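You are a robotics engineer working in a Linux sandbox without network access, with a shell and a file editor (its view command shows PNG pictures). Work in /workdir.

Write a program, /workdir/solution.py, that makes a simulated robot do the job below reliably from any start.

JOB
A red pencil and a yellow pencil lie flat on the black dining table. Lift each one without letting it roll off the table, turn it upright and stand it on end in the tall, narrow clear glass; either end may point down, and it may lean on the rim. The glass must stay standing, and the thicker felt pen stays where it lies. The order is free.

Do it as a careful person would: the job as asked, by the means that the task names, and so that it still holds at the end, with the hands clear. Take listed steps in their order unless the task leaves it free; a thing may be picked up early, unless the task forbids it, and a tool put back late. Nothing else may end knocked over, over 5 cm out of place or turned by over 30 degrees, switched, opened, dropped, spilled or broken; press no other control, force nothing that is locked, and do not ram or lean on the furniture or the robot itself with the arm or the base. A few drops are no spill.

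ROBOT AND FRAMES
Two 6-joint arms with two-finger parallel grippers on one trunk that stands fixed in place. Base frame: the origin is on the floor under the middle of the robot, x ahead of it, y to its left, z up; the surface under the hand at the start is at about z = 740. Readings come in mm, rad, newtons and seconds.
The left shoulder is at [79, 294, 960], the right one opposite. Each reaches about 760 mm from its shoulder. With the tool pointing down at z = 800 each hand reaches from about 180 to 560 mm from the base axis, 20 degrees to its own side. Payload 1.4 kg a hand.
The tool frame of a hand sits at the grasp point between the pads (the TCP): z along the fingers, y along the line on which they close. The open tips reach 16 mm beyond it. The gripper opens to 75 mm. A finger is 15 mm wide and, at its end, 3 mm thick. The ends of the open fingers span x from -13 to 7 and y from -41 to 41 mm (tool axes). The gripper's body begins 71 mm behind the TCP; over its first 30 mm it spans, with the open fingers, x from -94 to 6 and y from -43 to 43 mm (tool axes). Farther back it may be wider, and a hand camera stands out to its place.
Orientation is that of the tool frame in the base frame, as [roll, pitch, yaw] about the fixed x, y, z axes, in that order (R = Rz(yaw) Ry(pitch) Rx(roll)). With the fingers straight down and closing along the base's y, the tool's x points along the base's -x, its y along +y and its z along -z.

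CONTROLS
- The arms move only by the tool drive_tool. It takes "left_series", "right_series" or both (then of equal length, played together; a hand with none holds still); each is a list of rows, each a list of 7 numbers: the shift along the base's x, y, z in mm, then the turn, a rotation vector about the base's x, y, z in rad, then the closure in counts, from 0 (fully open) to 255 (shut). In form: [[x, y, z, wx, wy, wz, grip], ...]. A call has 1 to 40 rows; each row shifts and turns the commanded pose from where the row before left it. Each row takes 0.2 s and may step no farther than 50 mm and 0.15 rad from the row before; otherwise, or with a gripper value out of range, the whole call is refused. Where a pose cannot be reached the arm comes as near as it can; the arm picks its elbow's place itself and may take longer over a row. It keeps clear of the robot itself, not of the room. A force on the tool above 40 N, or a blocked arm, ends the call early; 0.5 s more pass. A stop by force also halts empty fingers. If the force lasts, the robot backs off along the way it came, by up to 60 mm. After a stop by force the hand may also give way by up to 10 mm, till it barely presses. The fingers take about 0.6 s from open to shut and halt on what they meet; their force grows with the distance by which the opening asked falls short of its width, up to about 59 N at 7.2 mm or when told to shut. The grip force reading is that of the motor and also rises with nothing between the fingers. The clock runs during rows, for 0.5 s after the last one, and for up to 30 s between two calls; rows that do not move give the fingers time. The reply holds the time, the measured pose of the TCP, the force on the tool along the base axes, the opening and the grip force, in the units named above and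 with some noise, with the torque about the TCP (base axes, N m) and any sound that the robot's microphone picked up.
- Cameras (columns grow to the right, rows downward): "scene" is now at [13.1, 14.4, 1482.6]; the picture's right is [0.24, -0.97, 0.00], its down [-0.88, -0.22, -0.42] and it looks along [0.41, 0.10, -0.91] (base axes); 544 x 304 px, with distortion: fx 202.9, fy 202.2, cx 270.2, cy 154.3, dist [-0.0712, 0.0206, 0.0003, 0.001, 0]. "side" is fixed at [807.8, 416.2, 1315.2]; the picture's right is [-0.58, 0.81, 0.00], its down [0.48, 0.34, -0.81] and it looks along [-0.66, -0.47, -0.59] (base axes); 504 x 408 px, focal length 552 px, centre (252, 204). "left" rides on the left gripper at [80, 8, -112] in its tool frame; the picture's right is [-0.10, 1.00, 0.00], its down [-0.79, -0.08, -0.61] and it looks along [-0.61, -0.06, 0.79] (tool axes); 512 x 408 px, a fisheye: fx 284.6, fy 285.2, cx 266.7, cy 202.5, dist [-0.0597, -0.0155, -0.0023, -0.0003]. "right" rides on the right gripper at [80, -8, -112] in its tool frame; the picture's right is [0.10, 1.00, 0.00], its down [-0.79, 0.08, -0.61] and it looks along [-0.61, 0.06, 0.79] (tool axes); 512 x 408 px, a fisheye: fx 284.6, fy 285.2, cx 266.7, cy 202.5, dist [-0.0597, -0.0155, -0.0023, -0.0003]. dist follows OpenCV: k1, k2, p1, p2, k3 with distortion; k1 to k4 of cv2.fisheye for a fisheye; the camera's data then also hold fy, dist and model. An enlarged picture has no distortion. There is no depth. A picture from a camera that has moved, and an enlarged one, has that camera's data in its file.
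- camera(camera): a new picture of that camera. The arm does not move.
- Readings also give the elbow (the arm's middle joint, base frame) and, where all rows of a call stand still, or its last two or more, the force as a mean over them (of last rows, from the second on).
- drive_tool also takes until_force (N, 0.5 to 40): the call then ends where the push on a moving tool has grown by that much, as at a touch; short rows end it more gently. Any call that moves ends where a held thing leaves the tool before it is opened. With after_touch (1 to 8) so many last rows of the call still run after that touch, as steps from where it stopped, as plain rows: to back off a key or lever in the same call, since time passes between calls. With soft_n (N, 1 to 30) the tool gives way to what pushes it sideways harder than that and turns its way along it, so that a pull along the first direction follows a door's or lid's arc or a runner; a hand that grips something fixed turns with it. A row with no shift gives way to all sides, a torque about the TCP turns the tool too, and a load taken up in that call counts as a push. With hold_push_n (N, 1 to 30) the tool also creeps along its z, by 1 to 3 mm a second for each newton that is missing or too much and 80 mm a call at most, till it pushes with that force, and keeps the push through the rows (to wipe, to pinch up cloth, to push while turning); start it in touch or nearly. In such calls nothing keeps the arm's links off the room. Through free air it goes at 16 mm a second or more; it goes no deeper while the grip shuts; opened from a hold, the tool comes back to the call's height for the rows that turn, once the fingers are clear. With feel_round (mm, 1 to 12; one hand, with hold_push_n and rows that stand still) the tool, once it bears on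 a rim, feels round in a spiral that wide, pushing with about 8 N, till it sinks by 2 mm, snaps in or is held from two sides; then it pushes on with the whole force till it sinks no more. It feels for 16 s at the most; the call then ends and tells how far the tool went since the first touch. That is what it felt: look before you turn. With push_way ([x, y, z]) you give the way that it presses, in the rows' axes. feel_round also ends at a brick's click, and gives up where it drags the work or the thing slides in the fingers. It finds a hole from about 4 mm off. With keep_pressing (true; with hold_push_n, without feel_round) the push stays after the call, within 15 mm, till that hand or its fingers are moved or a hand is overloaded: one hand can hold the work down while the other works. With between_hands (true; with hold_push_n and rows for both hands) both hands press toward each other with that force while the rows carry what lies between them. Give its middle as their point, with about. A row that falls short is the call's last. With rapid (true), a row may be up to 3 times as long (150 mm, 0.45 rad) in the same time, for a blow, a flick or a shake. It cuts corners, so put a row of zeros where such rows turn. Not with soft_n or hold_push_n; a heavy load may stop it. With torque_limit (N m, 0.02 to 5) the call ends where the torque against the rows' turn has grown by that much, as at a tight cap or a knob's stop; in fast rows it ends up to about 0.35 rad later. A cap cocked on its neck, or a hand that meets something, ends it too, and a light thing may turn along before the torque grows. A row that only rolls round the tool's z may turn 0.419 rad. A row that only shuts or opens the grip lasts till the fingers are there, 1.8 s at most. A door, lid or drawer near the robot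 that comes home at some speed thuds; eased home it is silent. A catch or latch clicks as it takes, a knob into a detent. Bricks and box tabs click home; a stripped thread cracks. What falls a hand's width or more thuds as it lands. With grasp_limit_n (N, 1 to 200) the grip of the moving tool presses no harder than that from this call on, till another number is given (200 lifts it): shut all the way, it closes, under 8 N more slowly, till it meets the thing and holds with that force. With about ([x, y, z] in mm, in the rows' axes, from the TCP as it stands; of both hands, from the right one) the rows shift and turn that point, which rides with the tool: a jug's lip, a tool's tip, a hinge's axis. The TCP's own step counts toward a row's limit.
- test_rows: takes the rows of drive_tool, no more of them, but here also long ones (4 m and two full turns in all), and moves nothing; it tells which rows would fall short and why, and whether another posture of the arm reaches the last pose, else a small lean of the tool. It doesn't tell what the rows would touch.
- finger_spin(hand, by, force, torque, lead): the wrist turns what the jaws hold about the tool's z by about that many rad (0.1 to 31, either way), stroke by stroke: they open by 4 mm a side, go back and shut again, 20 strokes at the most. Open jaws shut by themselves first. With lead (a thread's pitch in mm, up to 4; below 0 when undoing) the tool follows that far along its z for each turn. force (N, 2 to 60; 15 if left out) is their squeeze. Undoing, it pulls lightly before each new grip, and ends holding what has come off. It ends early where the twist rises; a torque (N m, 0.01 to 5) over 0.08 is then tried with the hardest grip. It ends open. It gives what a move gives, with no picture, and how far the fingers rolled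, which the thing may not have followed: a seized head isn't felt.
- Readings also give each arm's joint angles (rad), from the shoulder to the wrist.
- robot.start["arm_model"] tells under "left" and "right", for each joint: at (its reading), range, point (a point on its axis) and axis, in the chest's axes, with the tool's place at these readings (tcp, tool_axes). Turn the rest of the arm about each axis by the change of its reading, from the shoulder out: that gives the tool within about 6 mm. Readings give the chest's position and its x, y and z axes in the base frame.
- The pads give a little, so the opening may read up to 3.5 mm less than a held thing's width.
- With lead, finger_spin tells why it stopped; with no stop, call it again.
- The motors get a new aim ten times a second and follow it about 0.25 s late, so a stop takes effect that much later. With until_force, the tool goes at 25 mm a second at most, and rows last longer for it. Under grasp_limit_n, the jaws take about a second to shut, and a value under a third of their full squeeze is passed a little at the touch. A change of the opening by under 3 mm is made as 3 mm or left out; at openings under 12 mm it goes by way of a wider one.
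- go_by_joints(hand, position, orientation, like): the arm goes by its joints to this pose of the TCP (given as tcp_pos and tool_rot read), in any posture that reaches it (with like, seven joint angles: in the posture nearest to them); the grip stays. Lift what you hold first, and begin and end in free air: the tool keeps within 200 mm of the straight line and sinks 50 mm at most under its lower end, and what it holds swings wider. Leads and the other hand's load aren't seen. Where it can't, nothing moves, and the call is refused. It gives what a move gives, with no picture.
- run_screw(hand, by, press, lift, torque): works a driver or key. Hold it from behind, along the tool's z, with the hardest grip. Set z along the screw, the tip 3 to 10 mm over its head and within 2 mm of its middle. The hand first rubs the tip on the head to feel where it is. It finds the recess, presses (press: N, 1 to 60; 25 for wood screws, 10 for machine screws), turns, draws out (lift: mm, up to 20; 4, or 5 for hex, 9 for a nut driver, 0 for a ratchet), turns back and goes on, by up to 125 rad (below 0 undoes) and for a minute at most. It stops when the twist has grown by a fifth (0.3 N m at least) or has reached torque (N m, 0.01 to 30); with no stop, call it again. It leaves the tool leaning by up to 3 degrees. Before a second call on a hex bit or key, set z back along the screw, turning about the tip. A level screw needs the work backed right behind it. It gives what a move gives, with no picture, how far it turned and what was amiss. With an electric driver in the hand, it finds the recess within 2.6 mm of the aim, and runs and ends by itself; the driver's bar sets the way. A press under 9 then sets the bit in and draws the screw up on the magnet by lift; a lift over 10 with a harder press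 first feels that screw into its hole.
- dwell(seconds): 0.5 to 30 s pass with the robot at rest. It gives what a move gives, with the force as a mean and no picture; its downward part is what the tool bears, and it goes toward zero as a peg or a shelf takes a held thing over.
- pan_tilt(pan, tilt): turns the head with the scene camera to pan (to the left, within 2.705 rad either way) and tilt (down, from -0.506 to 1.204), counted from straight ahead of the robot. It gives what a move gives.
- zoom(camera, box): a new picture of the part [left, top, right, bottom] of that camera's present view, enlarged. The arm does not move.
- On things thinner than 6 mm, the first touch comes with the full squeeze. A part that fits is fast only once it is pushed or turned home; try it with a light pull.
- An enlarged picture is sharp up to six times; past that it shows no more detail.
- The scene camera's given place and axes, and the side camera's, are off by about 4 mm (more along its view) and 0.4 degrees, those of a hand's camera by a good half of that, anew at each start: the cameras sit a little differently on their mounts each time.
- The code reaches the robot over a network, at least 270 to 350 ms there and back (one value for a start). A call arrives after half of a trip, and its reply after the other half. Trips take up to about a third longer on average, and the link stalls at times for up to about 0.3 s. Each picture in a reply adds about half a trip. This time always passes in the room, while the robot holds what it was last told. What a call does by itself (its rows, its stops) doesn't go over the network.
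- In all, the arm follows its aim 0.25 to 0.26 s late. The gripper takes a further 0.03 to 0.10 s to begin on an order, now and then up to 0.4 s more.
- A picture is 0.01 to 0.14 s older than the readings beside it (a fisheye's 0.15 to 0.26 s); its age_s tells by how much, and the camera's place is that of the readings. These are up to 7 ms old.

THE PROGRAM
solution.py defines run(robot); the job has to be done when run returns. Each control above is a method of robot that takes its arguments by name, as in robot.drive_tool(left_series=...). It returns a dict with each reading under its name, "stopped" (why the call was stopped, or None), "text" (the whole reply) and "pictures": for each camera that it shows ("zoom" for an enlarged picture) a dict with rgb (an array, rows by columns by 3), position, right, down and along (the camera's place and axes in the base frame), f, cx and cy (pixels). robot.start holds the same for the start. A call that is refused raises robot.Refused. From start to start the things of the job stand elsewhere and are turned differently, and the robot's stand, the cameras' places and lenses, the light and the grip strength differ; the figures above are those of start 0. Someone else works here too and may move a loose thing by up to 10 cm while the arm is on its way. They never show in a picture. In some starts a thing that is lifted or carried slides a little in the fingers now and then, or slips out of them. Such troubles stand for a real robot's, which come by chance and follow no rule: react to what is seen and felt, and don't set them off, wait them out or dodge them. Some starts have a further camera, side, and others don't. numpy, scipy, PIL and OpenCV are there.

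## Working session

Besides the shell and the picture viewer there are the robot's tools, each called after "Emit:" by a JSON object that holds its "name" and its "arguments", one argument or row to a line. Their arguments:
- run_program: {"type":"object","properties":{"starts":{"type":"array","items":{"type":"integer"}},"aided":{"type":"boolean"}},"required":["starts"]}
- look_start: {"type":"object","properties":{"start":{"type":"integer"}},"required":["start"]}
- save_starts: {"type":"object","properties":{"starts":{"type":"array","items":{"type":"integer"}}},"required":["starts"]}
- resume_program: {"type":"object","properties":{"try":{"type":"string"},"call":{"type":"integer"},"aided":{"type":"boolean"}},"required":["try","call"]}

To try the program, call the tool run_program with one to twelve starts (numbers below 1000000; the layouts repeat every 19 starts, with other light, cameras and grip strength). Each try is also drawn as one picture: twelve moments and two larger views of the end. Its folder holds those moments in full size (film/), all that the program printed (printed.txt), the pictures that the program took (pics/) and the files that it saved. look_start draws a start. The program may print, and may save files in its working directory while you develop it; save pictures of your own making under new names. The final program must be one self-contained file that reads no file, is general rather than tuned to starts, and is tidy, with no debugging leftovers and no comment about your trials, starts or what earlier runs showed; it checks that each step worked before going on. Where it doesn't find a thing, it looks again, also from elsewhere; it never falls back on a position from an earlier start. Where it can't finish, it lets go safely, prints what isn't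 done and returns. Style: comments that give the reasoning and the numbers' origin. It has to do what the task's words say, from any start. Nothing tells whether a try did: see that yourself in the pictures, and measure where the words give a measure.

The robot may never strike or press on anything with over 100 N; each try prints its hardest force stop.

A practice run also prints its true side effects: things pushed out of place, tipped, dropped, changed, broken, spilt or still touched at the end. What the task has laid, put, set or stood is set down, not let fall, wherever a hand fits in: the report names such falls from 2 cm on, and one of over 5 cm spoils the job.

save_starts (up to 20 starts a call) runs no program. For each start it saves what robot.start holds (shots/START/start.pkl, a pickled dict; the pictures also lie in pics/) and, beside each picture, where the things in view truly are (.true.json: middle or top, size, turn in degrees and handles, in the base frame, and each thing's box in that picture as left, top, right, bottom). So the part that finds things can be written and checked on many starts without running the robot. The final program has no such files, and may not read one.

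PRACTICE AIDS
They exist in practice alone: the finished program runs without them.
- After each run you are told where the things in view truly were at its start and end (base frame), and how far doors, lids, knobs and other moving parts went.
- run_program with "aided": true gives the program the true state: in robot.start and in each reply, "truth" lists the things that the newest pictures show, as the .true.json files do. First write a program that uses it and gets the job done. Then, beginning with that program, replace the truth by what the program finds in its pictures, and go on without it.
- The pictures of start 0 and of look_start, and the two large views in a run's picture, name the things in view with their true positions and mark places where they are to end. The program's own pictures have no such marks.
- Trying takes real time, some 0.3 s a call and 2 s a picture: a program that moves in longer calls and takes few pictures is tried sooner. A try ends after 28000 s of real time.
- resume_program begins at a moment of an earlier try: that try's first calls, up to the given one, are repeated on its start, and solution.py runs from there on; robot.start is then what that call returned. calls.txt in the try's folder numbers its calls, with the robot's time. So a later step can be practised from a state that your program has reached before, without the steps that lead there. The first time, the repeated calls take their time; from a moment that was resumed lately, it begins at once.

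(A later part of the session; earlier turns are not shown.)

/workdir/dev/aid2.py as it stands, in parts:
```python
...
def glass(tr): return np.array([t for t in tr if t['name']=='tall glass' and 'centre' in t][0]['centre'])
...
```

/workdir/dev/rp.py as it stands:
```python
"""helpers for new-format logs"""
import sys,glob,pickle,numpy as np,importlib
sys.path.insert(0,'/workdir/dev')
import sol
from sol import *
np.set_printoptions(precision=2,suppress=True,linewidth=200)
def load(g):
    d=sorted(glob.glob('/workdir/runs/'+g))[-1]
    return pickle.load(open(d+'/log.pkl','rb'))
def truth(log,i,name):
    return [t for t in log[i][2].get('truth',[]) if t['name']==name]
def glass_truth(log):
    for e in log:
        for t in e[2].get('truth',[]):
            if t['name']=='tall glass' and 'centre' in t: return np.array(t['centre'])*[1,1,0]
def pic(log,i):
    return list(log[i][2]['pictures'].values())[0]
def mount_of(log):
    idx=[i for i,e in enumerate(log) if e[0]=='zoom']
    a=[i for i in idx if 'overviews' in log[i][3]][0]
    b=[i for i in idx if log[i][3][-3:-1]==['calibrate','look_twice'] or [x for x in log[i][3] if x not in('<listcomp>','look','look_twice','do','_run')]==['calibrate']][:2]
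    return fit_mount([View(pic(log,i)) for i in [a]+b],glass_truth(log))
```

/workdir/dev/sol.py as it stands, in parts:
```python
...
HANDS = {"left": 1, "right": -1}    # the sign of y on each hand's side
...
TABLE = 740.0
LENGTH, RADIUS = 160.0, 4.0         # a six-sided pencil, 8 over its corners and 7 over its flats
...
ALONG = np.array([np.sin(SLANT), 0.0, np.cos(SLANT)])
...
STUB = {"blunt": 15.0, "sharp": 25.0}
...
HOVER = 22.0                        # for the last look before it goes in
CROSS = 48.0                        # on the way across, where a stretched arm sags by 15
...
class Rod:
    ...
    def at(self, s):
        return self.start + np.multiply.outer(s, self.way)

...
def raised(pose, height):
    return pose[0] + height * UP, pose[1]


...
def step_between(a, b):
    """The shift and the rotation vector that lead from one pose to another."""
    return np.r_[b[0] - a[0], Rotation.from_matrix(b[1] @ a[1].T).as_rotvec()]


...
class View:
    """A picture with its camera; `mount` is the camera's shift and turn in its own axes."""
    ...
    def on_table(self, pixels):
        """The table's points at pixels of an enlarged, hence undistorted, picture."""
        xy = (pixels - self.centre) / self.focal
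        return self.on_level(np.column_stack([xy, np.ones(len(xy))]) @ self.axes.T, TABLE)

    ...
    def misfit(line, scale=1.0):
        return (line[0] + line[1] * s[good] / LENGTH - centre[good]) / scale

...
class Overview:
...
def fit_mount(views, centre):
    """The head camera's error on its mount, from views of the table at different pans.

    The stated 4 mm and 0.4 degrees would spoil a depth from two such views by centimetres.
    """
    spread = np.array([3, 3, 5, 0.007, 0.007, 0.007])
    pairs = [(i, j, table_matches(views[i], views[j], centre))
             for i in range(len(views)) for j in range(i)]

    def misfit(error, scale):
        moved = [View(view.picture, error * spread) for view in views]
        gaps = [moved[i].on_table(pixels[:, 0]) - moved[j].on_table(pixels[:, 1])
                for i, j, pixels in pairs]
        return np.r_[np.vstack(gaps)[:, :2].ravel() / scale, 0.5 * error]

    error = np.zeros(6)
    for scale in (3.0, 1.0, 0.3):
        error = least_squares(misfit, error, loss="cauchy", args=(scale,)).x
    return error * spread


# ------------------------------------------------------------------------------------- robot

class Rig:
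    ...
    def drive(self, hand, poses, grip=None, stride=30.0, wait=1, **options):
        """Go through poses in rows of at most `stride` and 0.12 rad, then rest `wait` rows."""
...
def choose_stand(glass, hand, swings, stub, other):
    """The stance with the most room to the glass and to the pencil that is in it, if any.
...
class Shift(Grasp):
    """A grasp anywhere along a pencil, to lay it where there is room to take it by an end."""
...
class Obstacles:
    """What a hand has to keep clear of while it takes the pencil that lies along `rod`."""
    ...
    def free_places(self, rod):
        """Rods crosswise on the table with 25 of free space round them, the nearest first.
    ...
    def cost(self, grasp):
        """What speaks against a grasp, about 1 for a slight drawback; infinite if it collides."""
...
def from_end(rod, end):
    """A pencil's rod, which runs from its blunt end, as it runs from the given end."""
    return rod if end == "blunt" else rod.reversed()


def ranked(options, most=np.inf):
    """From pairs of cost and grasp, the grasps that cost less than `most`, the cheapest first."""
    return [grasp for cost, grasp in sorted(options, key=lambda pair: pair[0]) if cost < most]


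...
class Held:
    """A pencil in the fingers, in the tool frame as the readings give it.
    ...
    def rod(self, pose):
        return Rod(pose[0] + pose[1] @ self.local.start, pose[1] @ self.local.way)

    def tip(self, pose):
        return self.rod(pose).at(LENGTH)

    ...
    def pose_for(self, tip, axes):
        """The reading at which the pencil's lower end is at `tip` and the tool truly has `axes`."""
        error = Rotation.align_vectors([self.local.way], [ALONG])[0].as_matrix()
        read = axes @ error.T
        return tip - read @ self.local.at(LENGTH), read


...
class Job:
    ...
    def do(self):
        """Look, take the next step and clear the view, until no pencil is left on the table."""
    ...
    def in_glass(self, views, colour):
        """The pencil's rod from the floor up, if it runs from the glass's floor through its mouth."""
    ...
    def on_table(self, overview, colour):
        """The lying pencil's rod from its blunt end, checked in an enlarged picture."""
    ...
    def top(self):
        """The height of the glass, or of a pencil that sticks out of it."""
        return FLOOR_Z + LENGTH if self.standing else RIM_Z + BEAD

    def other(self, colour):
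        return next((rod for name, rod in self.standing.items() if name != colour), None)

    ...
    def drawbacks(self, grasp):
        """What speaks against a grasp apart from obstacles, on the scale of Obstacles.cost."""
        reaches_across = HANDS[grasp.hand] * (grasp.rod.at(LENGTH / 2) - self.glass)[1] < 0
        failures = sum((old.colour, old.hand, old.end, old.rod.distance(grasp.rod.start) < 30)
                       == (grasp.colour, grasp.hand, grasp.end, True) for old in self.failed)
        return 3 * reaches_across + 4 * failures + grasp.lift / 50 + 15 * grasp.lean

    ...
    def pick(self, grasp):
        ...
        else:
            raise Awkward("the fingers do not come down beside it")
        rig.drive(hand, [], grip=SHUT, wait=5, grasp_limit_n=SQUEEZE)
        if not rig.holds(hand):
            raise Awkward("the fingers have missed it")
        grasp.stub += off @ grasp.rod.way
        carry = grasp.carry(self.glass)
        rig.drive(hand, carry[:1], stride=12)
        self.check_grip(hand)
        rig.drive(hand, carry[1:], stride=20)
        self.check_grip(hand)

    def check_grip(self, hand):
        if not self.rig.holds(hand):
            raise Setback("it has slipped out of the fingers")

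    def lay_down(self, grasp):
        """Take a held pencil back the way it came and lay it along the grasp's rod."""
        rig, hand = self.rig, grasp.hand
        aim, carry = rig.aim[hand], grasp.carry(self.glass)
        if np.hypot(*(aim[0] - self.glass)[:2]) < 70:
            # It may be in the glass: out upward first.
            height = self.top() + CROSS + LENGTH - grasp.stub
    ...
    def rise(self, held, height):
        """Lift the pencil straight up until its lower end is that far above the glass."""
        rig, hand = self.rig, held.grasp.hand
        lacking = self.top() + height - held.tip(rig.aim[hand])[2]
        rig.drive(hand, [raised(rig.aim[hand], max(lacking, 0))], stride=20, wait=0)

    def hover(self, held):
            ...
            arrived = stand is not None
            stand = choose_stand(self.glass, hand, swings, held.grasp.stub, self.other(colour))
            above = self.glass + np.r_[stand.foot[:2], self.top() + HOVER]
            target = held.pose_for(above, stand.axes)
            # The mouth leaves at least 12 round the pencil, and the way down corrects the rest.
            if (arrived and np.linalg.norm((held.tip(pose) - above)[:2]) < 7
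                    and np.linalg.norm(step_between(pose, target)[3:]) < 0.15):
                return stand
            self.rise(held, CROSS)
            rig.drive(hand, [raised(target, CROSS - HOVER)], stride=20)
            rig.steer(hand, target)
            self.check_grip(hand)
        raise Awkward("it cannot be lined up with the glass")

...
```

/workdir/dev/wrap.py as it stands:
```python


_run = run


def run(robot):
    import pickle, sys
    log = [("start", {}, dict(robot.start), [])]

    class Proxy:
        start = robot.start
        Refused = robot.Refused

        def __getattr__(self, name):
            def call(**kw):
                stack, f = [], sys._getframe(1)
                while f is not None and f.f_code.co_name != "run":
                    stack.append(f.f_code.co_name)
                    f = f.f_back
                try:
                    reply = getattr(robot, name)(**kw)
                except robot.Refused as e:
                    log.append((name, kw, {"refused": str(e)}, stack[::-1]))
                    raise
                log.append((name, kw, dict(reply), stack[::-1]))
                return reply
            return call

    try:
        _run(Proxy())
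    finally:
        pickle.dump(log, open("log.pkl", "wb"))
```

```bash
cd /workdir; python dev/tr.py '011_start132' 76 200 60 | grep -v touch_table | head -70;  python dev/tr.py '011_start141' 0 200 60 | grep -v touch_table | sed -n 28,90p
```

```text
76 test choose_grasp.in_reach.reaches every row is in reach
77 driv pick r n17 g170 p[ 420.7 -234.3  831.7] lag[ 1.2 -2.9  4.7] w24.8 F[-0.2 -1.2  0.5] 
78 came pick.sight_lying [507 -10 829]y163t84 [ 420 -175  744]y-90t0
79 driv pick.steer r n5 g170 p[ 423.5 -229.3  784. ] lag[ 1.8 -2.1  3.7] w24.8 F[-1.2 -0.5  1.7] 
80 came pick.sight_lying [507 -10 829]y163t84 [ 420 -175  744]y-90t0
88 came pick.sight_lying [507 -10 829]y163t84 [ 420 -175  744]y-90t0
89 driv pick r n5 g255 p[ 424.3 -230.4  759.3] lag[ 4.8 -1.1  5.9] w6.7 F[-0.2  0.4  2.2] 
90 driv pick r n5 g255 p[ 416.4 -230.9  791.9] lag[-4.4 -0.6 -5.1] w6.7 F[ 0.8 -0.3 -2.2] 
91 driv pick r n31 g255 p[ 422.6 -115.6  937.7] lag[-1.  -0.7  0.9] w6.7 F[-1.6  0.5  1.8] 
93 zoom stand.hover.sight_held [507 -10 829]y163t84 [ 429 -105  874]y26t87
95 zoom stand.hover.sight_held [507 -10 829]y163t84 [ 429 -105  874]y26t87
96 driv stand.hover.rise r n9 g255 p[ 423.9 -115.3 1095.3] lag[ 0.3 -0.4 -5.8] w6.7 F[-2.5  0.6 -3.8] 
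97 driv stand.hover r n7 g255 p[ 474.9  -14.6 1099. ] lag[-2.9 -2.9 -2.3] w6.7 F[-4.7 -2.9 -3. ] 
98 driv stand.hover.steer r n4 g255 p[ 479.1  -11.5 1083.8] lag[-1.5 -2.6  6.1] w6.7 F[-0.2 -0.9  1.5] 
99 zoom stand.hover.sight_held [507 -10 829]y163t84 [ 488   -6 1018]y41t86
101 zoom stand.hover.sight_held [507 -10 829]y163t84 [ 488   -6 1018]y40t86
102 driv stand.hover.rise r n2 g255 p[ 479.5  -10.7 1097.5] lag[-1.1 -1.8 -4.8] w6.7 F[-5.5 -3.  -3.7] 
103 driv stand.hover r n3 g255 p[ 478.8   -7.  1102.7] lag[-2.9 -1.4  0.5] w6.7 F[-3.9 -0.6 -2.4] 
104 driv stand.hover.steer r n4 g255 p[ 483.1   -4.1 1081.7] lag[-1.6  0.   6. ] w6.7 F[-1.  -0.1  2. ] 
105 zoom stand.hover.sight_held [507 -10 829]y163t84 [ 487    7 1016]y23t86
107 zoom stand.hover.sight_held [507 -10 829]y163t84 [ 487    7 1016]y23t86
108 driv stand.hover.rise r n2 g255 p[ 483.9   -4.4 1101. ] lag[-0.8 -0.3 -1.6] w6.7 F[-4.2 -1.6 -3.9] 
109 driv stand.hover r n2 g255 p[ 486.   -15.2 1102.2] lag[ 3.6  2.9 -0.7] w6.7 F[4.2 3.  1.3] 
110 driv stand.hover.steer r n4 g255 p[ 479.9  -19.8 1074.3] lag[ 1.1  1.2 -3.3] w6.7 F[4.5 2.7 0.8] 
111 zoom stand.hover.sight_held [507 -10 829]y163t84 [ 485  -11 1008]y49t85
113 zoom stand.hover.sight_held [507 -10 829]y163t84 [ 486  -12 1008]y53t85
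114 driv stand.hover.rise r n2 g255 p[ 478.5  -21.1 1090.4] lag[-0.3 -0.1 -9.3] w6.7 F[-5.  -0.4 -5.2] 
115 driv stand.hover r n2 g255 p[ 480.6  -19.  1094.6] lag[-2.6 -0.3 -5.1] w6.7 F[-1.3 -0.4 -2. ] 
116 driv stand.hover.steer r n3 g255 p[ 484.9  -18.4 1084.3] lag[-0.8  0.   5.6] w6.7 F[0.3 0.5 1.3] 
117 zoom stand.hover.sight_held [507 -10 829]y163t84 [ 493   -9 1019]y86t87
119 zoom stand.hover.sight_held [507 -10 829]y163t84 [ 493   -9 1019]y86t87
120 driv stand.hover.rise r n2 g255 p[ 484.4  -17.4 1096.1] lag[-1.3  1.  -3.2] w6.7 F[-2.  -0.5 -3.4] 
121 driv stand.hover r n2 g255 p[ 481.   -15.1 1099.4] lag[-1.3 -1.7  0.2] w6.7 F[-3.2 -1.4 -2. ] 
122 driv stand.hover.steer r n4 g255 p[ 481.6  -13.9 1076.9] lag[-1.9 -2.2  3.8] w6.7 F[ 1.  -0.2  2.1] 
123 zoom stand.hover.sight_held [507 -10 829]y163t84 [ 487   -5 1012]y24t86
125 zoom stand.hover.sight_held [507 -10 829]y163t84 [ 487   -5 1012]y24t86
126 driv stand.hover.rise r n2 g255 p[ 482.4  -12.8 1098.3] lag[-1.1 -1.1 -2.1] w6.7 F[-1.9 -1.3 -2.9] 
127 driv stand.hover r n2 g255 p[ 480.9   -7.4 1100.1] lag[-0.9 -0.6 -0.4] w6.7 F[-0.2 -0.7 -0.3] 
128 driv stand.hover.steer r n4 g255 p[ 481.7   -7.1 1081.1] lag[-1.1 -0.9  6.3] w6.7 F[-0.3 -0.3  1.2] 
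129 driv let_go.lay_down r n12 g255 p[ 427.3 -114.1 1089.9] lag[ 3.7  0.8 -0.2] w6.7 F[3.4 1.  0.7] 
130 driv let_go.lay_down r n40 g255 p[ 423.3 -225.3  800.3] lag[-2.5  1.1 -3.8] w6.7 F[ 1.5 -0.8 -1.2] 
131 driv let_go.lay_down r n3 g255 p[ 423.2 -230.2  790. ] lag[2.4 0.1 5. ] w6.7 F[-0.9  0.3  1.5] 
138 driv let_go r n3 g170 p[ 414.3 -230.   760.5] lag[-4.2  0.4  5.5] w24.6 F[ 0.4 -0.6  1.1] 
139 driv park r n4 g170 p[ 414.3 -230.4  858.8] lag[-4.2 -0.  -8.2] w24.8 F[-0.1 -0.2 -2.5] 
140 driv park r n14 g170 p[ 300.1 -299.8 1001.1] lag[0.1 0.2 1.1] w24.8 F[ 2.7 -1.1  1.3] 
141 go_b park 
142 zoom take_stock.look_at_glass [507 -10 829]y163t84 [ 420 -174  744]y-91t0
144 zoom take_stock.look_at_glass [507 -10 829]y163t84 [ 420 -174  744]y-91t0
146 zoom take_stock.overviews [507 -10 829]y163t84 [ 420 -174  744]y-91t0
147 zoom take_stock.on_table [507 -10 829]y163t84 [ 420 -174  744]y-91t0
148 test choose_grasp.in_reach.reaches every row is in reach
149 driv pick r n17 g170 p[ 421.7 -234.7  831.3] lag[ 3.3 -3.2  4.3] w24.8 F[-2.1 -0.1  1.3] 
150 came pick.sight_lying [507 -10 829]y163t84 [ 420 -174  744]y-91t0
151 driv pick.steer r n5 g170 p[ 420.  -228.4  785.4] lag[ 1.3 -1.3  4.7] w24.8 F[-0.6 -0.3  2.3] 
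152 came pick.sight_lying [507 -10 829]y163t84 [ 420 -174  744]y-91t0
159 came pick.sight_lying [507 -10 829]y163t84 [ 420 -174  744]y-91t0
160 driv pick r n5 g255 p[ 422.3 -230.   759.6] lag[2.9 0.2 4.2] w6.7 F[ 0.8 -0.6  2.8] 
161 driv pick r n5 g255 p[ 417.4 -229.6  792.2] lag[-2.5  0.4 -4.8] w6.7 F[ 1.4 -0.8 -2.2] 
162 driv pick r n31 g255 p[ 424.1 -115.   938.1] lag[ 0.5 -0.1  0.3] w6.7 F[-0.5 -0.1  2.2] 
164 zoom stand.hover.sight_held [507 -10 829]y163t84 [ 430 -104  875]y27t87
166 zoom stand.hover.sight_held [507 -10 829]y163t84 [ 430 -104  875]y27t87
167 driv stand.hover.rise r n9 g255 p[ 425.8 -115.8 1093.4] lag[ 2.2 -0.9 -8.9] w6.7 F[ 1.3  1.6 -2.8] 
168 driv stand.hover r n7 g255 p[ 477.1  -14.7 1100.5] lag[-2.4 -0.9 -1.8] w6.7 F[-5.3 -1.9 -2.3] 
169 driv stand.hover.steer r n4 g255 p[ 481.8  -14.3 1082.3] lag[-0.1 -1.4  4.1] w6.7 F[-0.1  0.1  1.3] 
170 zoom stand.hover.sight_held [507 -10 829]y163t84 [ 488   -6 1018]y36t86
172 zoom stand.hover.sight_held [507 -10 829]y163t84 [ 488   -6 1018]y36t86
173 driv stand.insert.lower.steer r n4 g255 p[ 480.6  -16.9 1063.7] lag[-1.4 -1.4  2.2] w6.7 F[1.2 0.1 2.1] 
174 driv stand.insert.lower.steer r n4 g255 p[ 483.   -16.3 1050.2] lag[-0.3 -0.7  5. ] w6.7 F[ 0.4 -0.8  1.5] 
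175 driv stand.insert.lower.steer r n4 g255 p[ 481.7  -17.  1033.4] lag[-0.4 -0.7  5.5] w6.7 F[-0.2 -0.5  1.7] 
176 driv stand.insert.lower.steer r n4 g255 p[ 481.2  -16.7 1016.1] lag[-1.1 -0.5  5.7] w6.7 F[1.5 0.8 2.3] 
34 zoom take_stock.look_at_glass [314 201 744]y-89t0 [ 370 -175  744]y-90t0
36 zoom take_stock.look_at_glass [314 201 744]y-89t0 [ 370 -175  744]y-90t0
38 zoom take_stock.overviews [314 201 744]y-89t0 [ 370 -175  744]y-90t0
39 zoom take_stock.on_table [314 201 744]y-89t0 [ 370 -175  744]y-90t0
40 zoom take_stock.on_table [314 201 744]y-89t0 [ 370 -175  744]y-90t0
41 test choose_grasp.in_reach.reaches every row is in reach
42 driv pick r n17 g170 p[ 371.8 -231.6  829.4] lag[ 1.5 -0.3  2.4] w25.0 F[-1.8 -1.   2.1] 
43 came pick.sight_lying [314 201 744]y-89t0 [ 370 -175  744]y-90t0
44 driv pick.steer r n5 g170 p[ 366.6 -234.3  785.4] lag[-0.3 -0.2  2.8] w25.0 F[1.1 1.4 1.1] 
45 came pick.sight_lying [314 201 744]y-89t0 [ 370 -175  744]y-90t0
54 came pick.sight_lying [314 201 744]y-89t0 [ 370 -175  744]y-90t0
55 driv pick r n4 g170 p[ 367.8 -234.   807.2] lag[-4.2  0.2 -4.1] w25.0 F[ 0.3  0.3 -2. ] 
56 driv pick.steer r n3 g170 p[ 379.4 -233.2  794. ] lag[ 0.2 -0.1  4.9] w25.0 F[ 0.8 -1.2  1.5] 
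57 came pick.sight_lying [314 201 744]y-89t0 [ 370 -175  744]y-90t0
67 came pick.sight_lying [314 201 744]y-89t0 [ 370 -175  744]y-90t0
68 driv pick r n5 g255 p[ 374.1 -232.8  752.9] lag[2.5 0.  6.8] w6.4 F[-1.2 -0.9  5.1] 
69 driv pick r n6 g255 p[ 370.1 -231.6  793.7] lag[-4.6  1.2 -3.3] w6.4 F[-0.4  0.1 -2.1] 
70 driv pick r n31 g255 p[357.6 -71.1 941.8] lag[0.3 2.  2.3] w6.4 F[-0.8  0.2  2. ] 
72 zoom stand.hover.sight_held [314 201 744]y-89t0 [361 -57 902]y-173t95
74 zoom stand.hover.sight_held [314 201 744]y-89t0 [361 -57 902]y-174t95
75 driv stand.hover.rise r n6 g255 p[ 354.9  -74.7 1045.9] lag[-2.4 -1.6 -4.7] w6.4 F[-3.9  0.7 -4.2] 
76 driv stand.hover r n8 g255 p[ 454.9   14.1 1051.5] lag[-2.  -1.  -0.1] w6.4 F[-2.6 -3.9 -1.5] 
77 driv stand.hover.steer r n4 g255 p[ 458.1   16.  1030.4] lag[-0.7 -0.1  4.7] w6.4 F[0.8 0.9 1.3] 
78 zoom stand.hover.sight_held [314 201 744]y-89t0 [454  28 986]y15t84
80 zoom stand.hover.sight_held [314 201 744]y-89t0 [454  28 986]y15t84
81 driv stand.insert.lower.steer r n4 g255 p[ 460.6   16.  1014.4] lag[ 0.  -0.2  5.4] w6.4 F[-1.4 -1.5  0.3] 
82 driv stand.insert.lower.steer r n4 g255 p[459.2  16.  996.7] lag[-0.5 -0.3  5.3] w6.4 F[-0.1 -1.5  2.2] 
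83 driv stand.insert.lower.steer r n4 g255 p[458.2  15.3 978.9] lag[-2.  -1.1  5.1] w6.4 F[ 0.  -0.7  2.1] 
84 zoom stand.insert.sight_held [314 201 744]y-89t0 [456  25 935]y29t85
86 zoom stand.insert.sight_held [314 201 744]y-89t0 [456  25 934]y33t85
87 driv stand.insert.lower.steer r n4 g255 p[461.3  17.7 960.8] lag[ 0.3 -1.1  5.1] w6.4 F[ 1.2 -0.2  1.3] 
88 driv stand.insert.lower.steer r n4 g255 p[460.5  17.4 943. ] lag[ 1.6 -1.4  5.6] w6.4 F[-0.2 -0.6 -0.5] 
89 driv stand.insert.lower.steer r n4 g255 p[458.   17.5 923.9] lag[ 0.5 -1.6  5. ] w6.4 F[-0.5 -0.7  2.3] 
90 driv stand.insert.lower.steer r n4 g255 p[458.8  19.2 905. ] lag[ 0.1 -0.2  4. ] w6.4 F[-0.1  0.   2.3] 
91 zoom stand.insert.sight_held [314 201 744]y-89t0 [455  27 861]y28t84
93 zoom stand.insert.sight_held [314 201 744]y-89t0 [455  27 860]y28t83
94 driv stand.insert.lower.steer r n3 g255 p[459.   18.8 894.5] lag[-0.3  0.6  3.8] w6.4 F[0.5 0.5 1. ] 
95 driv stand.insert.lower.steer r n3 g255 p[459.2  17.6 883.1] lag[-0.3  0.2  2.7] w6.4 F[0.4 0.1 1.9] 
96 driv stand.insert.lower.steer r n3 g255 p[459.9  18.7 874.9] lag[0.3 1.  3.4] w6.4 F[ 0.9 -0.3  1.2] 
97 driv stand r n4 g180 p[460.3  18.9 875.7] lag[0.7 1.2 4.2] w22.4 F[0.1 0.3 1.7] 
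98 driv stand r n9 g180 p[422.4 -11.7 907.5] lag[ 2.4  0.9 -2.3] w22.4 F[ 1.2  0.6 -1.6] 
99 driv park r n2 g180 p[419.6 -13.6 950. ] lag[-0.4 -1.  -5. ] w22.4 F[-1.2 -3.1 -2. ] 
100 driv park r n11 g180 p[ 297.9 -298.4 1001.6] lag[-2.1  1.6  1.6] w22.4 F[-4.9  0.  -4.4] 
101 go_b park 
102 zoom take_stock.look_at_glass [314 201 744]y-89t0 [458  31 829]y32t82
104 zoom take_stock.look_at_glass [314 201 744]y-89t0 [458  31 829]y32t82
106 zoom take_stock.overviews [314 201 744]y-89t0 [458  31 829]y32t82
107 zoom take_stock.on_table [314 201 744]y-89t0 [458  31 829]y32t82
108 test choose_grasp.in_reach.reaches every row is in reach
109 driv pick l n17 g170 p[316.  144.1 831.1] lag[ 2.  -0.1  4.1] w24.6 F[-0.3  1.   0.6] 
110 came pick.sight_lying [314 201 744]y-89t0 [458  31 829]y32t82
111 driv pick.steer l n5 g170 p[310.5 146.4 783.2] lag[ 0.1 -1.6  2.3] w24.6 F[0.2 1.1 2. ] 
112 came pick.sight_lying [314 201 744]y-89t0 [458  31 829]y32t82
120 came pick.sight_lying [314 201 744]y-89t0 [458  31 829]y32t82
121 driv pick l n4 g170 p[310.7 151.3 811.3] lag[-2.9  3.  -3.5] w24.6 F[-1.  -0.5 -2.3] 
122 driv pick.steer l n4 g170 p[317.6 144.6 792.2] lag[-0.6 -1.9  3.7] w24.6 F[-1.5  0.2  2.1] 
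123 came pick.sight_lying [314 201 744]y-89t0 [458  31 829]y32t82
131 came pick.sight_lying [314 201 744]y-89t0 [458  31 829]y32t82
132 driv pick l n5 g255 p[312.8 148.7 758.4] lag[-2.1 -1.5  5.1] w6.4 F[-1.  -0.9  3.4] 
133 driv pick l n11 g255 p[312.  149.7 863.2] lag[-3.2  2.1 -3.8] w6.4 F[ 0.6 -1.6 -3.2] 
134 driv pick l n21 g255 p[372.8 130.6 991.3] lag[-1.   0.4 -1.8] w6.4 F[4.7 0.  1. ] 
136 zoom stand.hover.sight_held [378 119 939]y-129t90 [458  31 829]y32t82
138 zoom stand.hover.sight_held [378 119 939]y-128t90 [458  31 829]y32t82
```

```bash
cd /workdir; python dev/tr.py '011_start141' 134 200 60 | grep -v touch_table | head -60;  python dev/tr.py '011_start135' 76 130 60 | grep -v touch_table | head -30
```

```text
134 driv pick l n21 g255 p[372.8 130.6 991.3] lag[-1.   0.4 -1.8] w6.4 F[4.7 0.  1. ] 
136 zoom stand.hover.sight_held [378 119 939]y-129t90 [458  31 829]y32t82
138 zoom stand.hover.sight_held [378 119 939]y-128t90 [458  31 829]y32t82
139 driv stand.hover.rise l n5 g255 p[ 373.1  130.1 1084.9] lag[-0.7 -0.1 -4.1] w6.4 F[ 0.3  1.3 -4.3] 
140 driv stand.hover l n7 g255 p[ 432.8   31.6 1085.9] lag[-5.7  1.9 -3.4] w6.4 F[-4.7  1.8 -1.4] 
141 driv stand.hover.steer l n3 g255 p[ 441.    27.7 1071.6] lag[-3.2 -0.1  4.8] w6.4 F[-0.5  1.3  2.2] 
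142 zoom stand.hover.sight_held [ 442   17 1018]y-25t87 [458  31 829]y32t82
144 zoom stand.hover.sight_held [ 442   17 1018]y-25t87 [458  31 829]y32t82
145 driv stand.hover.rise l n2 g255 p[ 442.4   27.1 1089.2] lag[-1.8 -0.7 -1. ] w6.4 F[-3.6  2.  -2.8] 
146 driv stand.hover l n3 g255 p[ 437.4   27.6 1086.5] lag[ 0.7 -0.6 -3.8] w6.4 F[ 2.3 -1.   0.8] 
147 driv stand.hover.steer l n3 g255 p[ 437.    28.8 1065. ] lag[ 0.9 -0.1 -3.2] w6.4 F[ 3.7 -0.4  1.8] 
148 zoom stand.hover.sight_held [ 439   19 1012]y-23t86 [458  31 829]y32t82
150 zoom stand.hover.sight_held [ 439   19 1011]y-23t86 [458  31 829]y32t82
151 driv stand.hover.rise l n2 g255 p[ 436.2   29.5 1081.2] lag[ 0.1  0.6 -9.2] w6.4 F[-0.5 -0.1 -2.3] 
152 driv stand.hover l n3 g255 p[ 437.7   28.8 1089.9] lag[-1.4  0.9 -0.4] w6.4 F[-4.5  1.9 -4.7] 
153 driv stand.hover.steer l n4 g255 p[ 439.3   27.4 1069. ] lag[-1.2  0.5  4.3] w6.4 F[-0.2 -0.1  1.2] 
154 zoom stand.hover.sight_held [ 438   15 1015]y-33t86 [458  31 829]y32t82
156 zoom stand.hover.sight_held [ 438   16 1015]y-33t86 [458  31 829]y32t82
157 driv stand.hover.rise l n2 g255 p[ 439.5   26.7 1087.3] lag[-1.  -0.2 -3.9] w6.4 F[-4.4  0.4 -4.4] 
158 driv stand.hover l n3 g255 p[ 438.    30.9 1086.1] lag[ 0.8  1.1 -5.1] w6.4 F[ 4.1 -1.4  0.8] 
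159 driv stand.hover.steer l n3 g255 p[ 436.7   30.  1067.9] lag[ 0.3  1.2 -2.5] w6.4 F[ 3.  -0.6  0.8] 
160 zoom stand.hover.sight_held [ 439   21 1014]y-24t86 [458  31 829]y32t82
162 zoom stand.hover.sight_held [ 438   21 1013]y-24t86 [458  31 829]y32t82
163 driv stand.hover.rise l n1 g255 p[ 436.6   30.7 1079.9] lag[ 0.2  1.9 -9. ] w6.4 F[ 0.1  0.7 -3.1] 
164 driv stand.hover l n2 g255 p[ 442.3   22.8 1089.1] lag[-0.5  4.   0.2] w6.4 F[-2.9  2.5 -2.2] 
165 driv stand.hover.steer l n4 g255 p[ 442.1   17.  1064.4] lag[-1.2  2.3  1.7] w6.4 F[-0.6  0.5  1.5] 
166 zoom stand.hover.sight_held [ 444    8 1011]y-28t85 [458  31 829]y32t82
168 zoom stand.hover.sight_held [ 443    8 1011]y-28t85 [458  31 829]y32t82
169 driv stand.hover.rise l n2 g255 p[ 444.1   15.7 1088.5] lag[ 0.8  1.  -1.5] w6.4 F[-3.1  2.6 -3. ] 
170 driv stand.hover l n3 g255 p[ 438.8   27.8 1089.5] lag[-0.8  0.  -0.4] w6.4 F[-3.   0.7 -1.7] 
171 driv stand.hover.steer l n4 g255 p[ 438.6   28.3 1068.3] lag[-1.8  0.5  4. ] w6.4 F[-0.9 -1.3  1.3] 
172 driv let_go.lay_down l n12 g255 p[ 376.4  130.9 1095. ] lag[2.6 0.7 2.1] w6.4 F[ 1.9 -1.7  1.7] 
173 driv let_go.lay_down l n34 g255 p[316.  146.4 788.1] lag[ 0.8 -1.2  3.1] w6.4 F[ 1.1 -0.5  0.7] 
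181 driv let_go l n3 g170 p[317.  146.7 759.2] lag[ 2.6 -2.1  5.3] w24.6 F[-0.5  1.2  3.4] 
182 driv park l n4 g170 p[312.9 152.5 859.9] lag[-1.5  3.7 -7.1] w24.6 F[ 0.2 -0.4 -3. ] 
183 driv park l n14 g170 p[299.  300.4 996. ] lag[-1.   0.4 -4. ] w24.6 F[ 0.1  0.1 -2.3] 
184 go_b park 
185 zoom take_stock.look_at_glass [316 201 744]y-89t0 [458  31 829]y32t82
187 zoom take_stock.look_at_glass [316 201 744]y-89t0 [458  31 829]y32t82
189 zoom take_stock.overviews [316 201 744]y-89t0 [458  31 829]y32t82
190 zoom take_stock.on_table [316 201 744]y-89t0 [458  31 829]y32t82
191 test choose_grasp.in_reach.reaches right hand would fall short: row 1, 2, 3, 4, 5, 6, 7, 8, 9, 
192 test choose_grasp.in_reach.reaches every row is in reach
193 driv pick l n17 g170 p[316.4 142.6 831. ] lag[ 0.6 -1.4  4. ] w24.6 F[-2.   0.5  1.3] 
194 came pick.sight_lying [316 201 744]y-89t0 [458  31 829]y32t82
195 driv pick.steer l n5 g170 p[312.2 148.5 783.9] lag[-2.  -1.6  2.9] w24.6 F[-1.6  0.4  1.3] 
196 came pick.sight_lying [316 201 744]y-89t0 [458  31 829]y32t82
76 test choose_grasp.in_reach.reaches every row is in reach
77 driv pick r n17 g170 p[ 420.5 -235.6  831.7] lag[ 0.9 -3.2  4.7] w25.0 F[-1.9 -0.2  1.5] 
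78 came pick.sight_lying [504  12 828]y167t84 [ 420 -175  744]y-90t0
79 driv pick.steer r n5 g170 p[ 418.6 -228.8  783.3] lag[ 1.7 -2.9  3. ] w25.0 F[ 0.2 -0.3  1.4] 
80 came pick.sight_lying [504  12 828]y167t84 [ 420 -175  744]y-90t0
88 came pick.sight_lying [504  12 828]y167t84 [ 420 -175  744]y-90t0
89 driv pick r n5 g255 p[ 417.7 -229.2  758.6] lag[ 1.8 -2.2  4.5] w6.7 F[0.4 0.1 3.4] 
90 driv pick r n5 g255 p[ 413.1 -230.   791.6] lag[-4.5 -1.1 -5.4] w6.4 F[ 2.   0.2 -3. ] 
91 driv pick r n31 g255 p[424.9 -96.4 939.8] lag[-1.7 -0.2  1.9] w6.4 F[-2.8 -0.1  0.8] 
93 zoom stand.hover.sight_held [504  12 828]y167t84 [442 -58 890]y-117t115
95 zoom stand.hover.sight_held [504  12 828]y167t84 [442 -58 890]y-117t115
96 driv let_go.lay_down r n33 g255 p[ 418.4 -228.6  788.9] lag[0.8 0.3 3.9] w5.8 F[-2.  -0.7  1.4] 
103 driv let_go r n3 g170 p[ 417.2 -229.   761.1] lag[0.5 0.2 5. ] w25.0 F[-1.3  0.3  0.5] 
104 driv park r n4 g170 p[ 414.  -228.3  860.2] lag[-2.7  0.9 -6.8] w25.0 F[ 0.1  0.5 -2.1] 
105 driv park r n14 g170 p[ 302.  -300.2  998.2] lag[ 2.  -0.2 -1.8] w25.0 F[ 0.8 -1.1 -1. ] 
106 go_b park 
107 zoom take_stock.look_at_glass [504  12 828]y167t84 [ 421 -173  744]y-90t60
109 zoom take_stock.look_at_glass [504  12 828]y167t84 [ 421 -173  744]y-90t60
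111 zoom take_stock.overviews [504  12 828]y167t84 [ 421 -173  744]y-90t60
112 zoom take_stock.on_table [504  12 828]y167t84 [ 421 -173  744]y-90t60
113 test choose_grasp.in_reach.reaches every row is in reach
114 driv pick r n17 g170 p[ 423.  -231.2  831.1] lag[ 2.2 -1.4  4.1] w25.0 F[ 0.1 -0.5  1.3] 
115 came pick.sight_lying [504  12 828]y167t84 [ 421 -173  744]y-90t60
116 driv pick.steer r n5 g170 p[ 419.1 -229.   784.1] lag[ 2.3 -3.3  3.2] w25.0 F[ 0.9 -0.8  2.2] 
117 came pick.sight_lying [504  12 828]y167t84 [ 421 -173  744]y-90t60
125 came pick.sight_lying [504  12 828]y167t84 [ 421 -173  744]y-90t60
126 driv pick r n5 g255 p[ 419.6 -226.8  758.5] lag[ 3.2 -2.3  4.6] w6.7 F[-2.5 -0.7  3.1] 
127 driv pick r n5 g255 p[ 414.9 -227.9  790.5] lag[-3.8 -0.8 -6.5] w6.7 F[ 0.1  0.8 -1.5] 
128 driv pick r n31 g255 p[423.7 -96.  938.1] lag[-2.8  0.2 -0.5] w6.7 F[-3.   0.5  1.5] 
```

```bash
cd /workdir/dev; python - <<'EOF'
s=open('sol.py').read()
old=s[s.index("    def misfit(error, scale):\n        moved = [View(view.picture, error * spread)"):s.index("    return error * spread")]
new='''    def misfit(error, scale):
        moved = [View(view.picture, error * spread) for view in views]
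        gaps = np.vstack([moved[i].on_table(pixels[:, 0]) - moved[j].on_table(pixels[:, 1])
                          for i, j, pixels in pairs])[:, :2].ravel()
        # A lower camera shrinks all gaps alike, which must not count as a better fit.
        gaps *= (views[0].place[2] - TABLE) / (moved[0].place[2] - TABLE) / scale
        # False matches get little say, while the stated spread keeps its full weight.
        return np.r_[np.sign(gaps) * np.sqrt(np.log1p(gaps**2)), error]

    error = np.zeros(6)
    for scale in (3.0, 1.0, 0.3):
        error = least_squares(misfit, error, args=(scale,)).x
'''
s=s.replace(old,new)
open('sol.py','w').write(s)
EOF
cat >> rp.py <<'EOF'
class End(Exception): pass
class Replay:
    class Refused(Exception): pass
    def __init__(s,log): s.log=log; s.start=log[0][2]; s.i=0
    def __getattr__(s,name):
        def call(**kw):
            if name=='pan_tilt' and s.log[min(s.i+1,len(s.log)-1)][0]!=name: 
                return next(e[2] for e in s.log[s.i::-1] if 'left_tcp_pos' in e[2])
            s.i+=1
            while s.i<len(s.log) and s.log[s.i][0]=='pan_tilt' and name!='pan_tilt': s.i+=1
            if s.i>=len(s.log) or s.log[s.i][0]!=name: raise End(f'{s.i} {name}')
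            r=s.log[s.i][2]
            if 'refused' in r: raise s.Refused(r['refused'])
            return r
        return call
EOF
cat > t23.py <<'EOF'
from rp import *
log=load(sys.argv[1]); R=Replay(log); job=Job(R)
cs=sol.choose_stand
def spy(glass,hand,swings,stub,other):
    st=cs(glass,hand,swings,stub,other)
    if len(swings)>1: print(R.i,'foot',st.foot,'way',st.axes@ALONG,'z',st.axes[:,2],'score %.1f'%st.score, other and (other.start-glass,other.way),glass)
    return st
sol.choose_stand=spy
sa=Held.seen_at
def spy2(s,rod,pose): sa(s,rod,pose); print('   ',R.i,'tip',rod.at(LENGTH)-job.glass,rod.way)
Held.seen_at=spy2
try: job.do()
except End as e: print('end',e)
EOF
python t23.py 011_start132 | sed -n 7,22p; python t23.py 011_start141 | sed -n 7,24p
```

```text
    95 tip [ -65.76 -101.38  793.18] [-0.04 -0.03 -1.  ]
95 foot [-10.    0.  753.1] way [-0.06 -0.03 -1.  ] z [ 0.63  0.7  -0.32] score 5.6 (array([  5.6 ,  -1.69, 749.  ]), array([ 0.12, -0.04,  0.99])) [489.   -4.1   0. ]
    101 tip [ -7.77  -4.23 938.54] [-0.05 -0.05 -1.  ]
101 foot [-10.     0.   752.92] way [-0.06 -0.03 -1.  ] z [ 0.47  0.82 -0.32] score 6.2 (array([  6.98,  -1.69, 749.  ]), array([ 0.12, -0.04,  0.99])) [489.   -4.1   0. ]
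    107 tip [ -8.72   9.32 935.73] [-0.06 -0.03 -1.  ]
107 foot [ -5.    -8.66 752.51] way [-0.03 -0.06 -1.  ] z [ 0.48  0.81 -0.32] score 6.6 (array([  7.67,  -1.64, 749.  ]), array([ 0.12, -0.04,  0.99])) [488.9  -4.2   0. ]
    113 tip [-12.48 -11.38 931.63] [-0.07 -0.07 -1.  ]
113 foot [ -5.    -8.66 752.51] way [-0.03 -0.06 -1.  ] z [ 0.48  0.81 -0.32] score 6.6 (array([  7.52,  -1.53, 749.  ]), array([ 0.12, -0.04,  0.99])) [488.9  -4.3   0. ]
    119 tip [  2.16  -7.26 941.7 ] [ 0.01 -0.05 -1.  ]
119 foot [-10.     0.   752.92] way [-0.06 -0.03 -1.  ] z [ 0.47  0.82 -0.32] score 6.2 (array([  7.11,  -1.63, 749.  ]), array([ 0.12, -0.04,  0.99])) [489.   -4.2   0. ]
    125 tip [-10.24  -1.86 933.15] [-0.07 -0.03 -1.  ]
125 foot [ -8.66   5.   752.92] way [-0.06 -0.03 -1.  ] z [ 0.47  0.82 -0.32] score 6.2 (array([  6.86,  -1.51, 749.  ]), array([ 0.12, -0.04,  0.99])) [489.   -4.3   0. ]
end 128 zoom
    93 tip [  2.95   2.76 779.64] [-0.09 -0.05 -0.99]
    138 tip [-65.25  99.21 859.12] [ 0.02  0.02 -1.  ]
138 foot [-10.     0.   750.14] way [-0.06  0.03 -1.  ] z [ 0.51 -0.8  -0.32] score 7.6 (array([  4.3 ,   4.41, 749.  ]), array([0.12, 0.07, 0.99])) [443.6  22.3   0. ]
    144 tip [ -7.11  -2.19 938.21] [-0.05  0.03 -1.  ]
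144 foot [-10.     0.   750.33] way [-0.06  0.03 -1.  ] z [ 0.66 -0.68 -0.32] score 7.0 (array([  3.93,   4.38, 749.  ]), array([0.12, 0.07, 0.99])) [443.6  22.2   0. ]
    150 tip [ -9.98   0.71 931.42] [-0.06  0.03 -1.  ]
150 foot [-10.     0.   750.33] way [-0.06  0.03 -1.  ] z [ 0.66 -0.67 -0.32] score 7.0 (array([  4.16,   4.37, 749.  ]), array([0.12, 0.07, 0.99])) [443.7  22.3   0. ]
end 153 zoom
```

```bash
cd /workdir/dev; python - <<'EOF'
s=open('sol.py').read()
old=s[s.index("                self.check_grip(hand)\n                stand = None\n"):s.index("            self.rise(held, CROSS)\n            rig.drive(hand, [raised(target")]
new='''                self.check_grip(hand)
                continue
            if stand is None:
                # Chosen once, as near ties would keep the hand going to and fro.
                for name in self.standing:
                    self.standing[name] = self.in_glass(views, name) or self.standing[name]
                stand = choose_stand(self.glass, hand, swings, held.grasp.stub, self.other(colour))
            above = self.glass + np.r_[stand.foot[:2], self.top() + HOVER]
            target = held.pose_for(above, stand.axes)
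            # The mouth leaves at least 12 round the pencil, and the way down corrects the rest.
            if (np.linalg.norm((held.tip(pose) - above)[:2]) < 7
                    and np.linalg.norm(step_between(pose, target)[3:]) < 0.15):
                return stand
'''
s=s.replace(old,new)
open('sol.py','w').write(s)
EOF
cat > force_shift.py <<'EOF'


_choose = Job.choose_grasp


def _forced(self, overview, lying):
    import random
    self.n = getattr(self, "n", 0) + 1
    if self.n == 1:
        print("edges", overview.near, overview.left, overview.right)
        self.rng = random.Random(int(self.rig.readings["left_tcp_pos"][0] * 1000 + self.glass[0] * 77))
    if self.n <= 3 and lying:
        colour = self.rng.choice(sorted(lying))
        rod = lying[colour]
        obstacles = Obstacles(self.glass, self.top(), overview, rod)
        stub = self.rng.choice([80, 110, 135, 25])
        goals = list(obstacles.free_places(rod))[1:5]
        self.rng.shuffle(goals)
        for goal in goals:
            grasps = [Shift(colour, hand, end, from_end(rod, end), stub, lift, lean, from_end(goal, end))
                      for hand, end, lift, lean in product(HANDS, STUB, self.LIFTS, self.LEANS)]
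            g = next(filter(self.in_reach, ranked((obstacles.cost(g) + self.drawbacks(g), g) for g in grasps)), None)
            if g:
                print("shift", colour, g.hand, g.end, stub, g.lift, g.lean, goal.at(80).round())
                return g
    return _choose(self, overview, lying)


Job.choose_grasp = _forced
EOF
cd ..; cat dev/sol.py dev/force_shift.py dev/wrap.py > solution.py
```

```text
(no output)
```

Emit:
{"name": "run_program", "arguments": {
  "starts": [140,143,144,145,146,147],
  "aided": true
}}

```text
start 140: the program ran to its end; ended at 346 s after 260 calls; force stops 0; side effects: none; picture: runs/012_start140/film.png
truly, at the start (base frame, mm): coloured pencil middle [420.0, 165.0, 744.0], turned -90.0 degrees; tall glass top [465.0, 24.0, 749.0], turned -179.0 degrees; coloured pencil middle [420.0, -175.0, 744.0], turned -90.0 degrees; tall glass middle [465.0, 24.0, 810.0], turned -179.0 degrees; felt pen middle [590.0, -155.0, 746.0], turned -90.0 degrees
truly, at the end (base frame, mm): coloured pencil middle [444.0, 164.0, 744.0], turned -159.0 degrees; tall glass top [465.0, 24.0, 749.0], turned -179.0 degrees; coloured pencil middle [482.0, 29.0, 829.0], turned 25.0 degrees; tall glass middle [465.0, 24.0, 810.0], turned -179.0 degrees; felt pen middle [590.0, -155.0, 746.0], turned -90.0 degrees
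edges 270.0 330.0 -336.0
shift yellow right blunt 110 40 0.0 [ 480. -171.  744.]
yellow pencil: it is no longer where it was
shift yellow right blunt 25 40 0.0 [ 360. -171.  744.]
yellow pencil: the fingers do not come down beside it
shift yellow right blunt 80 40 0.0 [ 420. -171.  744.]
red pencil: stopped in row 16 (left hand): the held thing left the tool
Not done: the red pencil is not seen standing in the glass.

start 143: the program ran to its end; ended at 509 s after 347 calls; force stops 0; side effects: none; picture: runs/012_start143/film.png
truly, at the start (base frame, mm): coloured pencil middle [470.0, 165.0, 744.0], turned -90.0 degrees; tall glass top [512.0, 19.0, 749.0], turned -88.0 degrees; coloured pencil middle [470.0, -175.0, 744.0], turned -90.0 degrees; tall glass middle [512.0, 19.0, 810.0], turned -88.0 degrees; felt pen middle [640.0, -155.0, 746.0], turned -90.0 degrees; backpack middle [600.0, 389.0, 622.0]
truly, at the end (base frame, mm): coloured pencil middle [521.0, 14.0, 827.0], turned 152.0 degrees; tall glass top [512.0, 19.0, 749.0], turned -88.0 degrees; coloured pencil middle [528.0, 25.0, 829.0], turned 28.0 degrees; tall glass middle [512.0, 19.0, 810.0], turned -88.0 degrees; felt pen middle [640.0, -155.0, 746.0], turned -90.0 degrees
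edges 320.0 328.0 -334.0
shift yellow right sharp 25 40 0.0 [ 500. -169.  744.]
shift yellow right blunt 135 40 0.0 [ 422. -169.  744.]
shift yellow right blunt 110 40 0.0 [ 470. -169.  744.]
yellow pencil: it is no longer where it was
red pencil: stopped in row 6 (left hand): the held thing left the tool
red pencil: stopped in row 6 (left hand): the held thing left the tool
Both pencils stand in the glass.

start 144: the program ran to its end; ended at 367 s after 245 calls; force stops 0; side effects: none; picture: runs/012_start144/film.png
truly, at the start (base frame, mm): coloured pencil middle [420.0, 165.0, 744.0], turned -90.0 degrees; tall glass top [486.0, 18.0, 749.0], turned -89.0 degrees; coloured pencil middle [420.0, -175.0, 744.0], turned -90.0 degrees; tall glass middle [486.0, 18.0, 810.0], turned -89.0 degrees; felt pen middle [590.0, -155.0, 746.0], turned -90.0 degrees
truly, at the end (base frame, mm): coloured pencil middle [491.0, 6.0, 828.0], turned 115.0 degrees; tall glass top [486.0, 18.0, 749.0], turned -89.0 degrees; coloured pencil middle [503.0, 21.0, 829.0], turned 11.0 degrees; tall glass middle [486.0, 18.0, 810.0], turned -89.0 degrees; felt pen middle [590.0, -155.0, 746.0], turned -90.0 degrees
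edges 258.0 328.0 -330.0
shift red left blunt 25 40 0.0 [378. 163. 744.]
shift yellow right blunt 135 40 0.0 [ 468. -165.  744.]
yellow pencil: it is no longer where it was
shift red left blunt 80 40 0.0 [438. 163. 744.]
Both pencils stand in the glass.

start 145: the program ran to its end; ended at 364 s after 241 calls; force stops 0; side effects: none; picture: runs/012_start145/film.png
truly, at the start (base frame, mm): coloured pencil middle [420.0, 215.0, 744.0], turned -90.0 degrees; tall glass top [567.0, 72.0, 749.0], turned -90.0 degrees; coloured pencil middle [420.0, -125.0, 744.0], turned -90.0 degrees; tall glass middle [567.0, 72.0, 810.0], turned -90.0 degrees; felt pen middle [590.0, -105.0, 746.0], turned -90.0 degrees
truly, at the end (base frame, mm): coloured pencil middle [583.0, 64.0, 829.0], turned 152.0 degrees; tall glass top [567.0, 72.0, 749.0], turned -88.0 degrees; coloured pencil middle [576.0, 83.0, 828.0], turned 15.0 degrees; tall glass middle [567.0, 72.0, 810.0], turned -88.0 degrees; felt pen middle [590.0, -105.0, 746.0], turned -90.0 degrees
edges 258.0 378.0 -286.0
shift yellow right blunt 135 40 0.0 [ 438. -121.  744.]
shift yellow right blunt 80 40 0.0 [ 378. -121.  744.]
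shift yellow right blunt 80 40 0.0 [ 468. -121.  744.]
Both pencils stand in the glass.

start 146: the program ran to its end; ended at 340 s after 220 calls; force stops 0; side effects: none; picture: runs/012_start146/film.png
truly, at the start (base frame, mm): coloured pencil middle [420.0, 165.0, 744.0], turned -90.0 degrees; tall glass top [562.0, 19.0, 749.0], turned -176.0 degrees; coloured pencil middle [420.0, -175.0, 744.0], turned -90.0 degrees; tall glass middle [562.0, 19.0, 810.0], turned -176.0 degrees; felt pen middle [590.0, -155.0, 746.0], turned -90.0 degrees
truly, at the end (base frame, mm): coloured pencil middle [576.0, 8.0, 829.0], turned 134.0 degrees; tall glass top [562.0, 19.0, 749.0], turned -176.0 degrees; coloured pencil middle [563.0, 35.0, 829.0], turned 64.0 degrees; felt pen middle [590.0, -155.0, 746.0], turned -90.0 degrees; tall glass middle [562.0, 19.0, 810.0], turned -176.0 degrees
edges 258.0 328.0 -336.0
shift yellow right blunt 80 40 0.0 [ 378. -171.  744.]
shift red left blunt 135 40 0.0 [378. 163. 744.]
red pencil: it is no longer where it was
shift yellow right blunt 80 40 0.0 [ 440. -171.  744.]
Both pencils stand in the glass.

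start 147: the program ran to its end; ended at 387 s after 268 calls; force stops 0; side effects: none; picture: runs/012_start147/film.png
truly, at the start (base frame, mm): coloured pencil middle [420.0, 165.0, 744.0], turned -90.0 degrees; tall glass top [432.0, 21.0, 749.0], turned -177.0 degrees; coloured pencil middle [420.0, -175.0, 744.0], turned -90.0 degrees; tall glass middle [432.0, 21.0, 810.0], turned -177.0 degrees; felt pen middle [590.0, -155.0, 746.0], turned -90.0 degrees
truly, at the end (base frame, mm): coloured pencil middle [448.0, 13.0, 829.0], turned 151.0 degrees; tall glass top [432.0, 21.0, 749.0], turned -177.0 degrees; coloured pencil middle [437.0, 36.0, 829.0], turned 51.0 degrees; tall glass middle [432.0, 21.0, 810.0], turned -177.0 degrees; felt pen middle [590.0, -155.0, 746.0], turned -90.0 degrees
edges 256.0 320.0 -340.0
shift yellow right blunt 80 40 0.0 [ 346. -175.  744.]
shift yellow right blunt 135 40 0.0 [ 436. -175.  744.]
shift yellow right blunt 110 40 0.0 [ 466. -175.  744.]
Both pencils stand in the glass.
```

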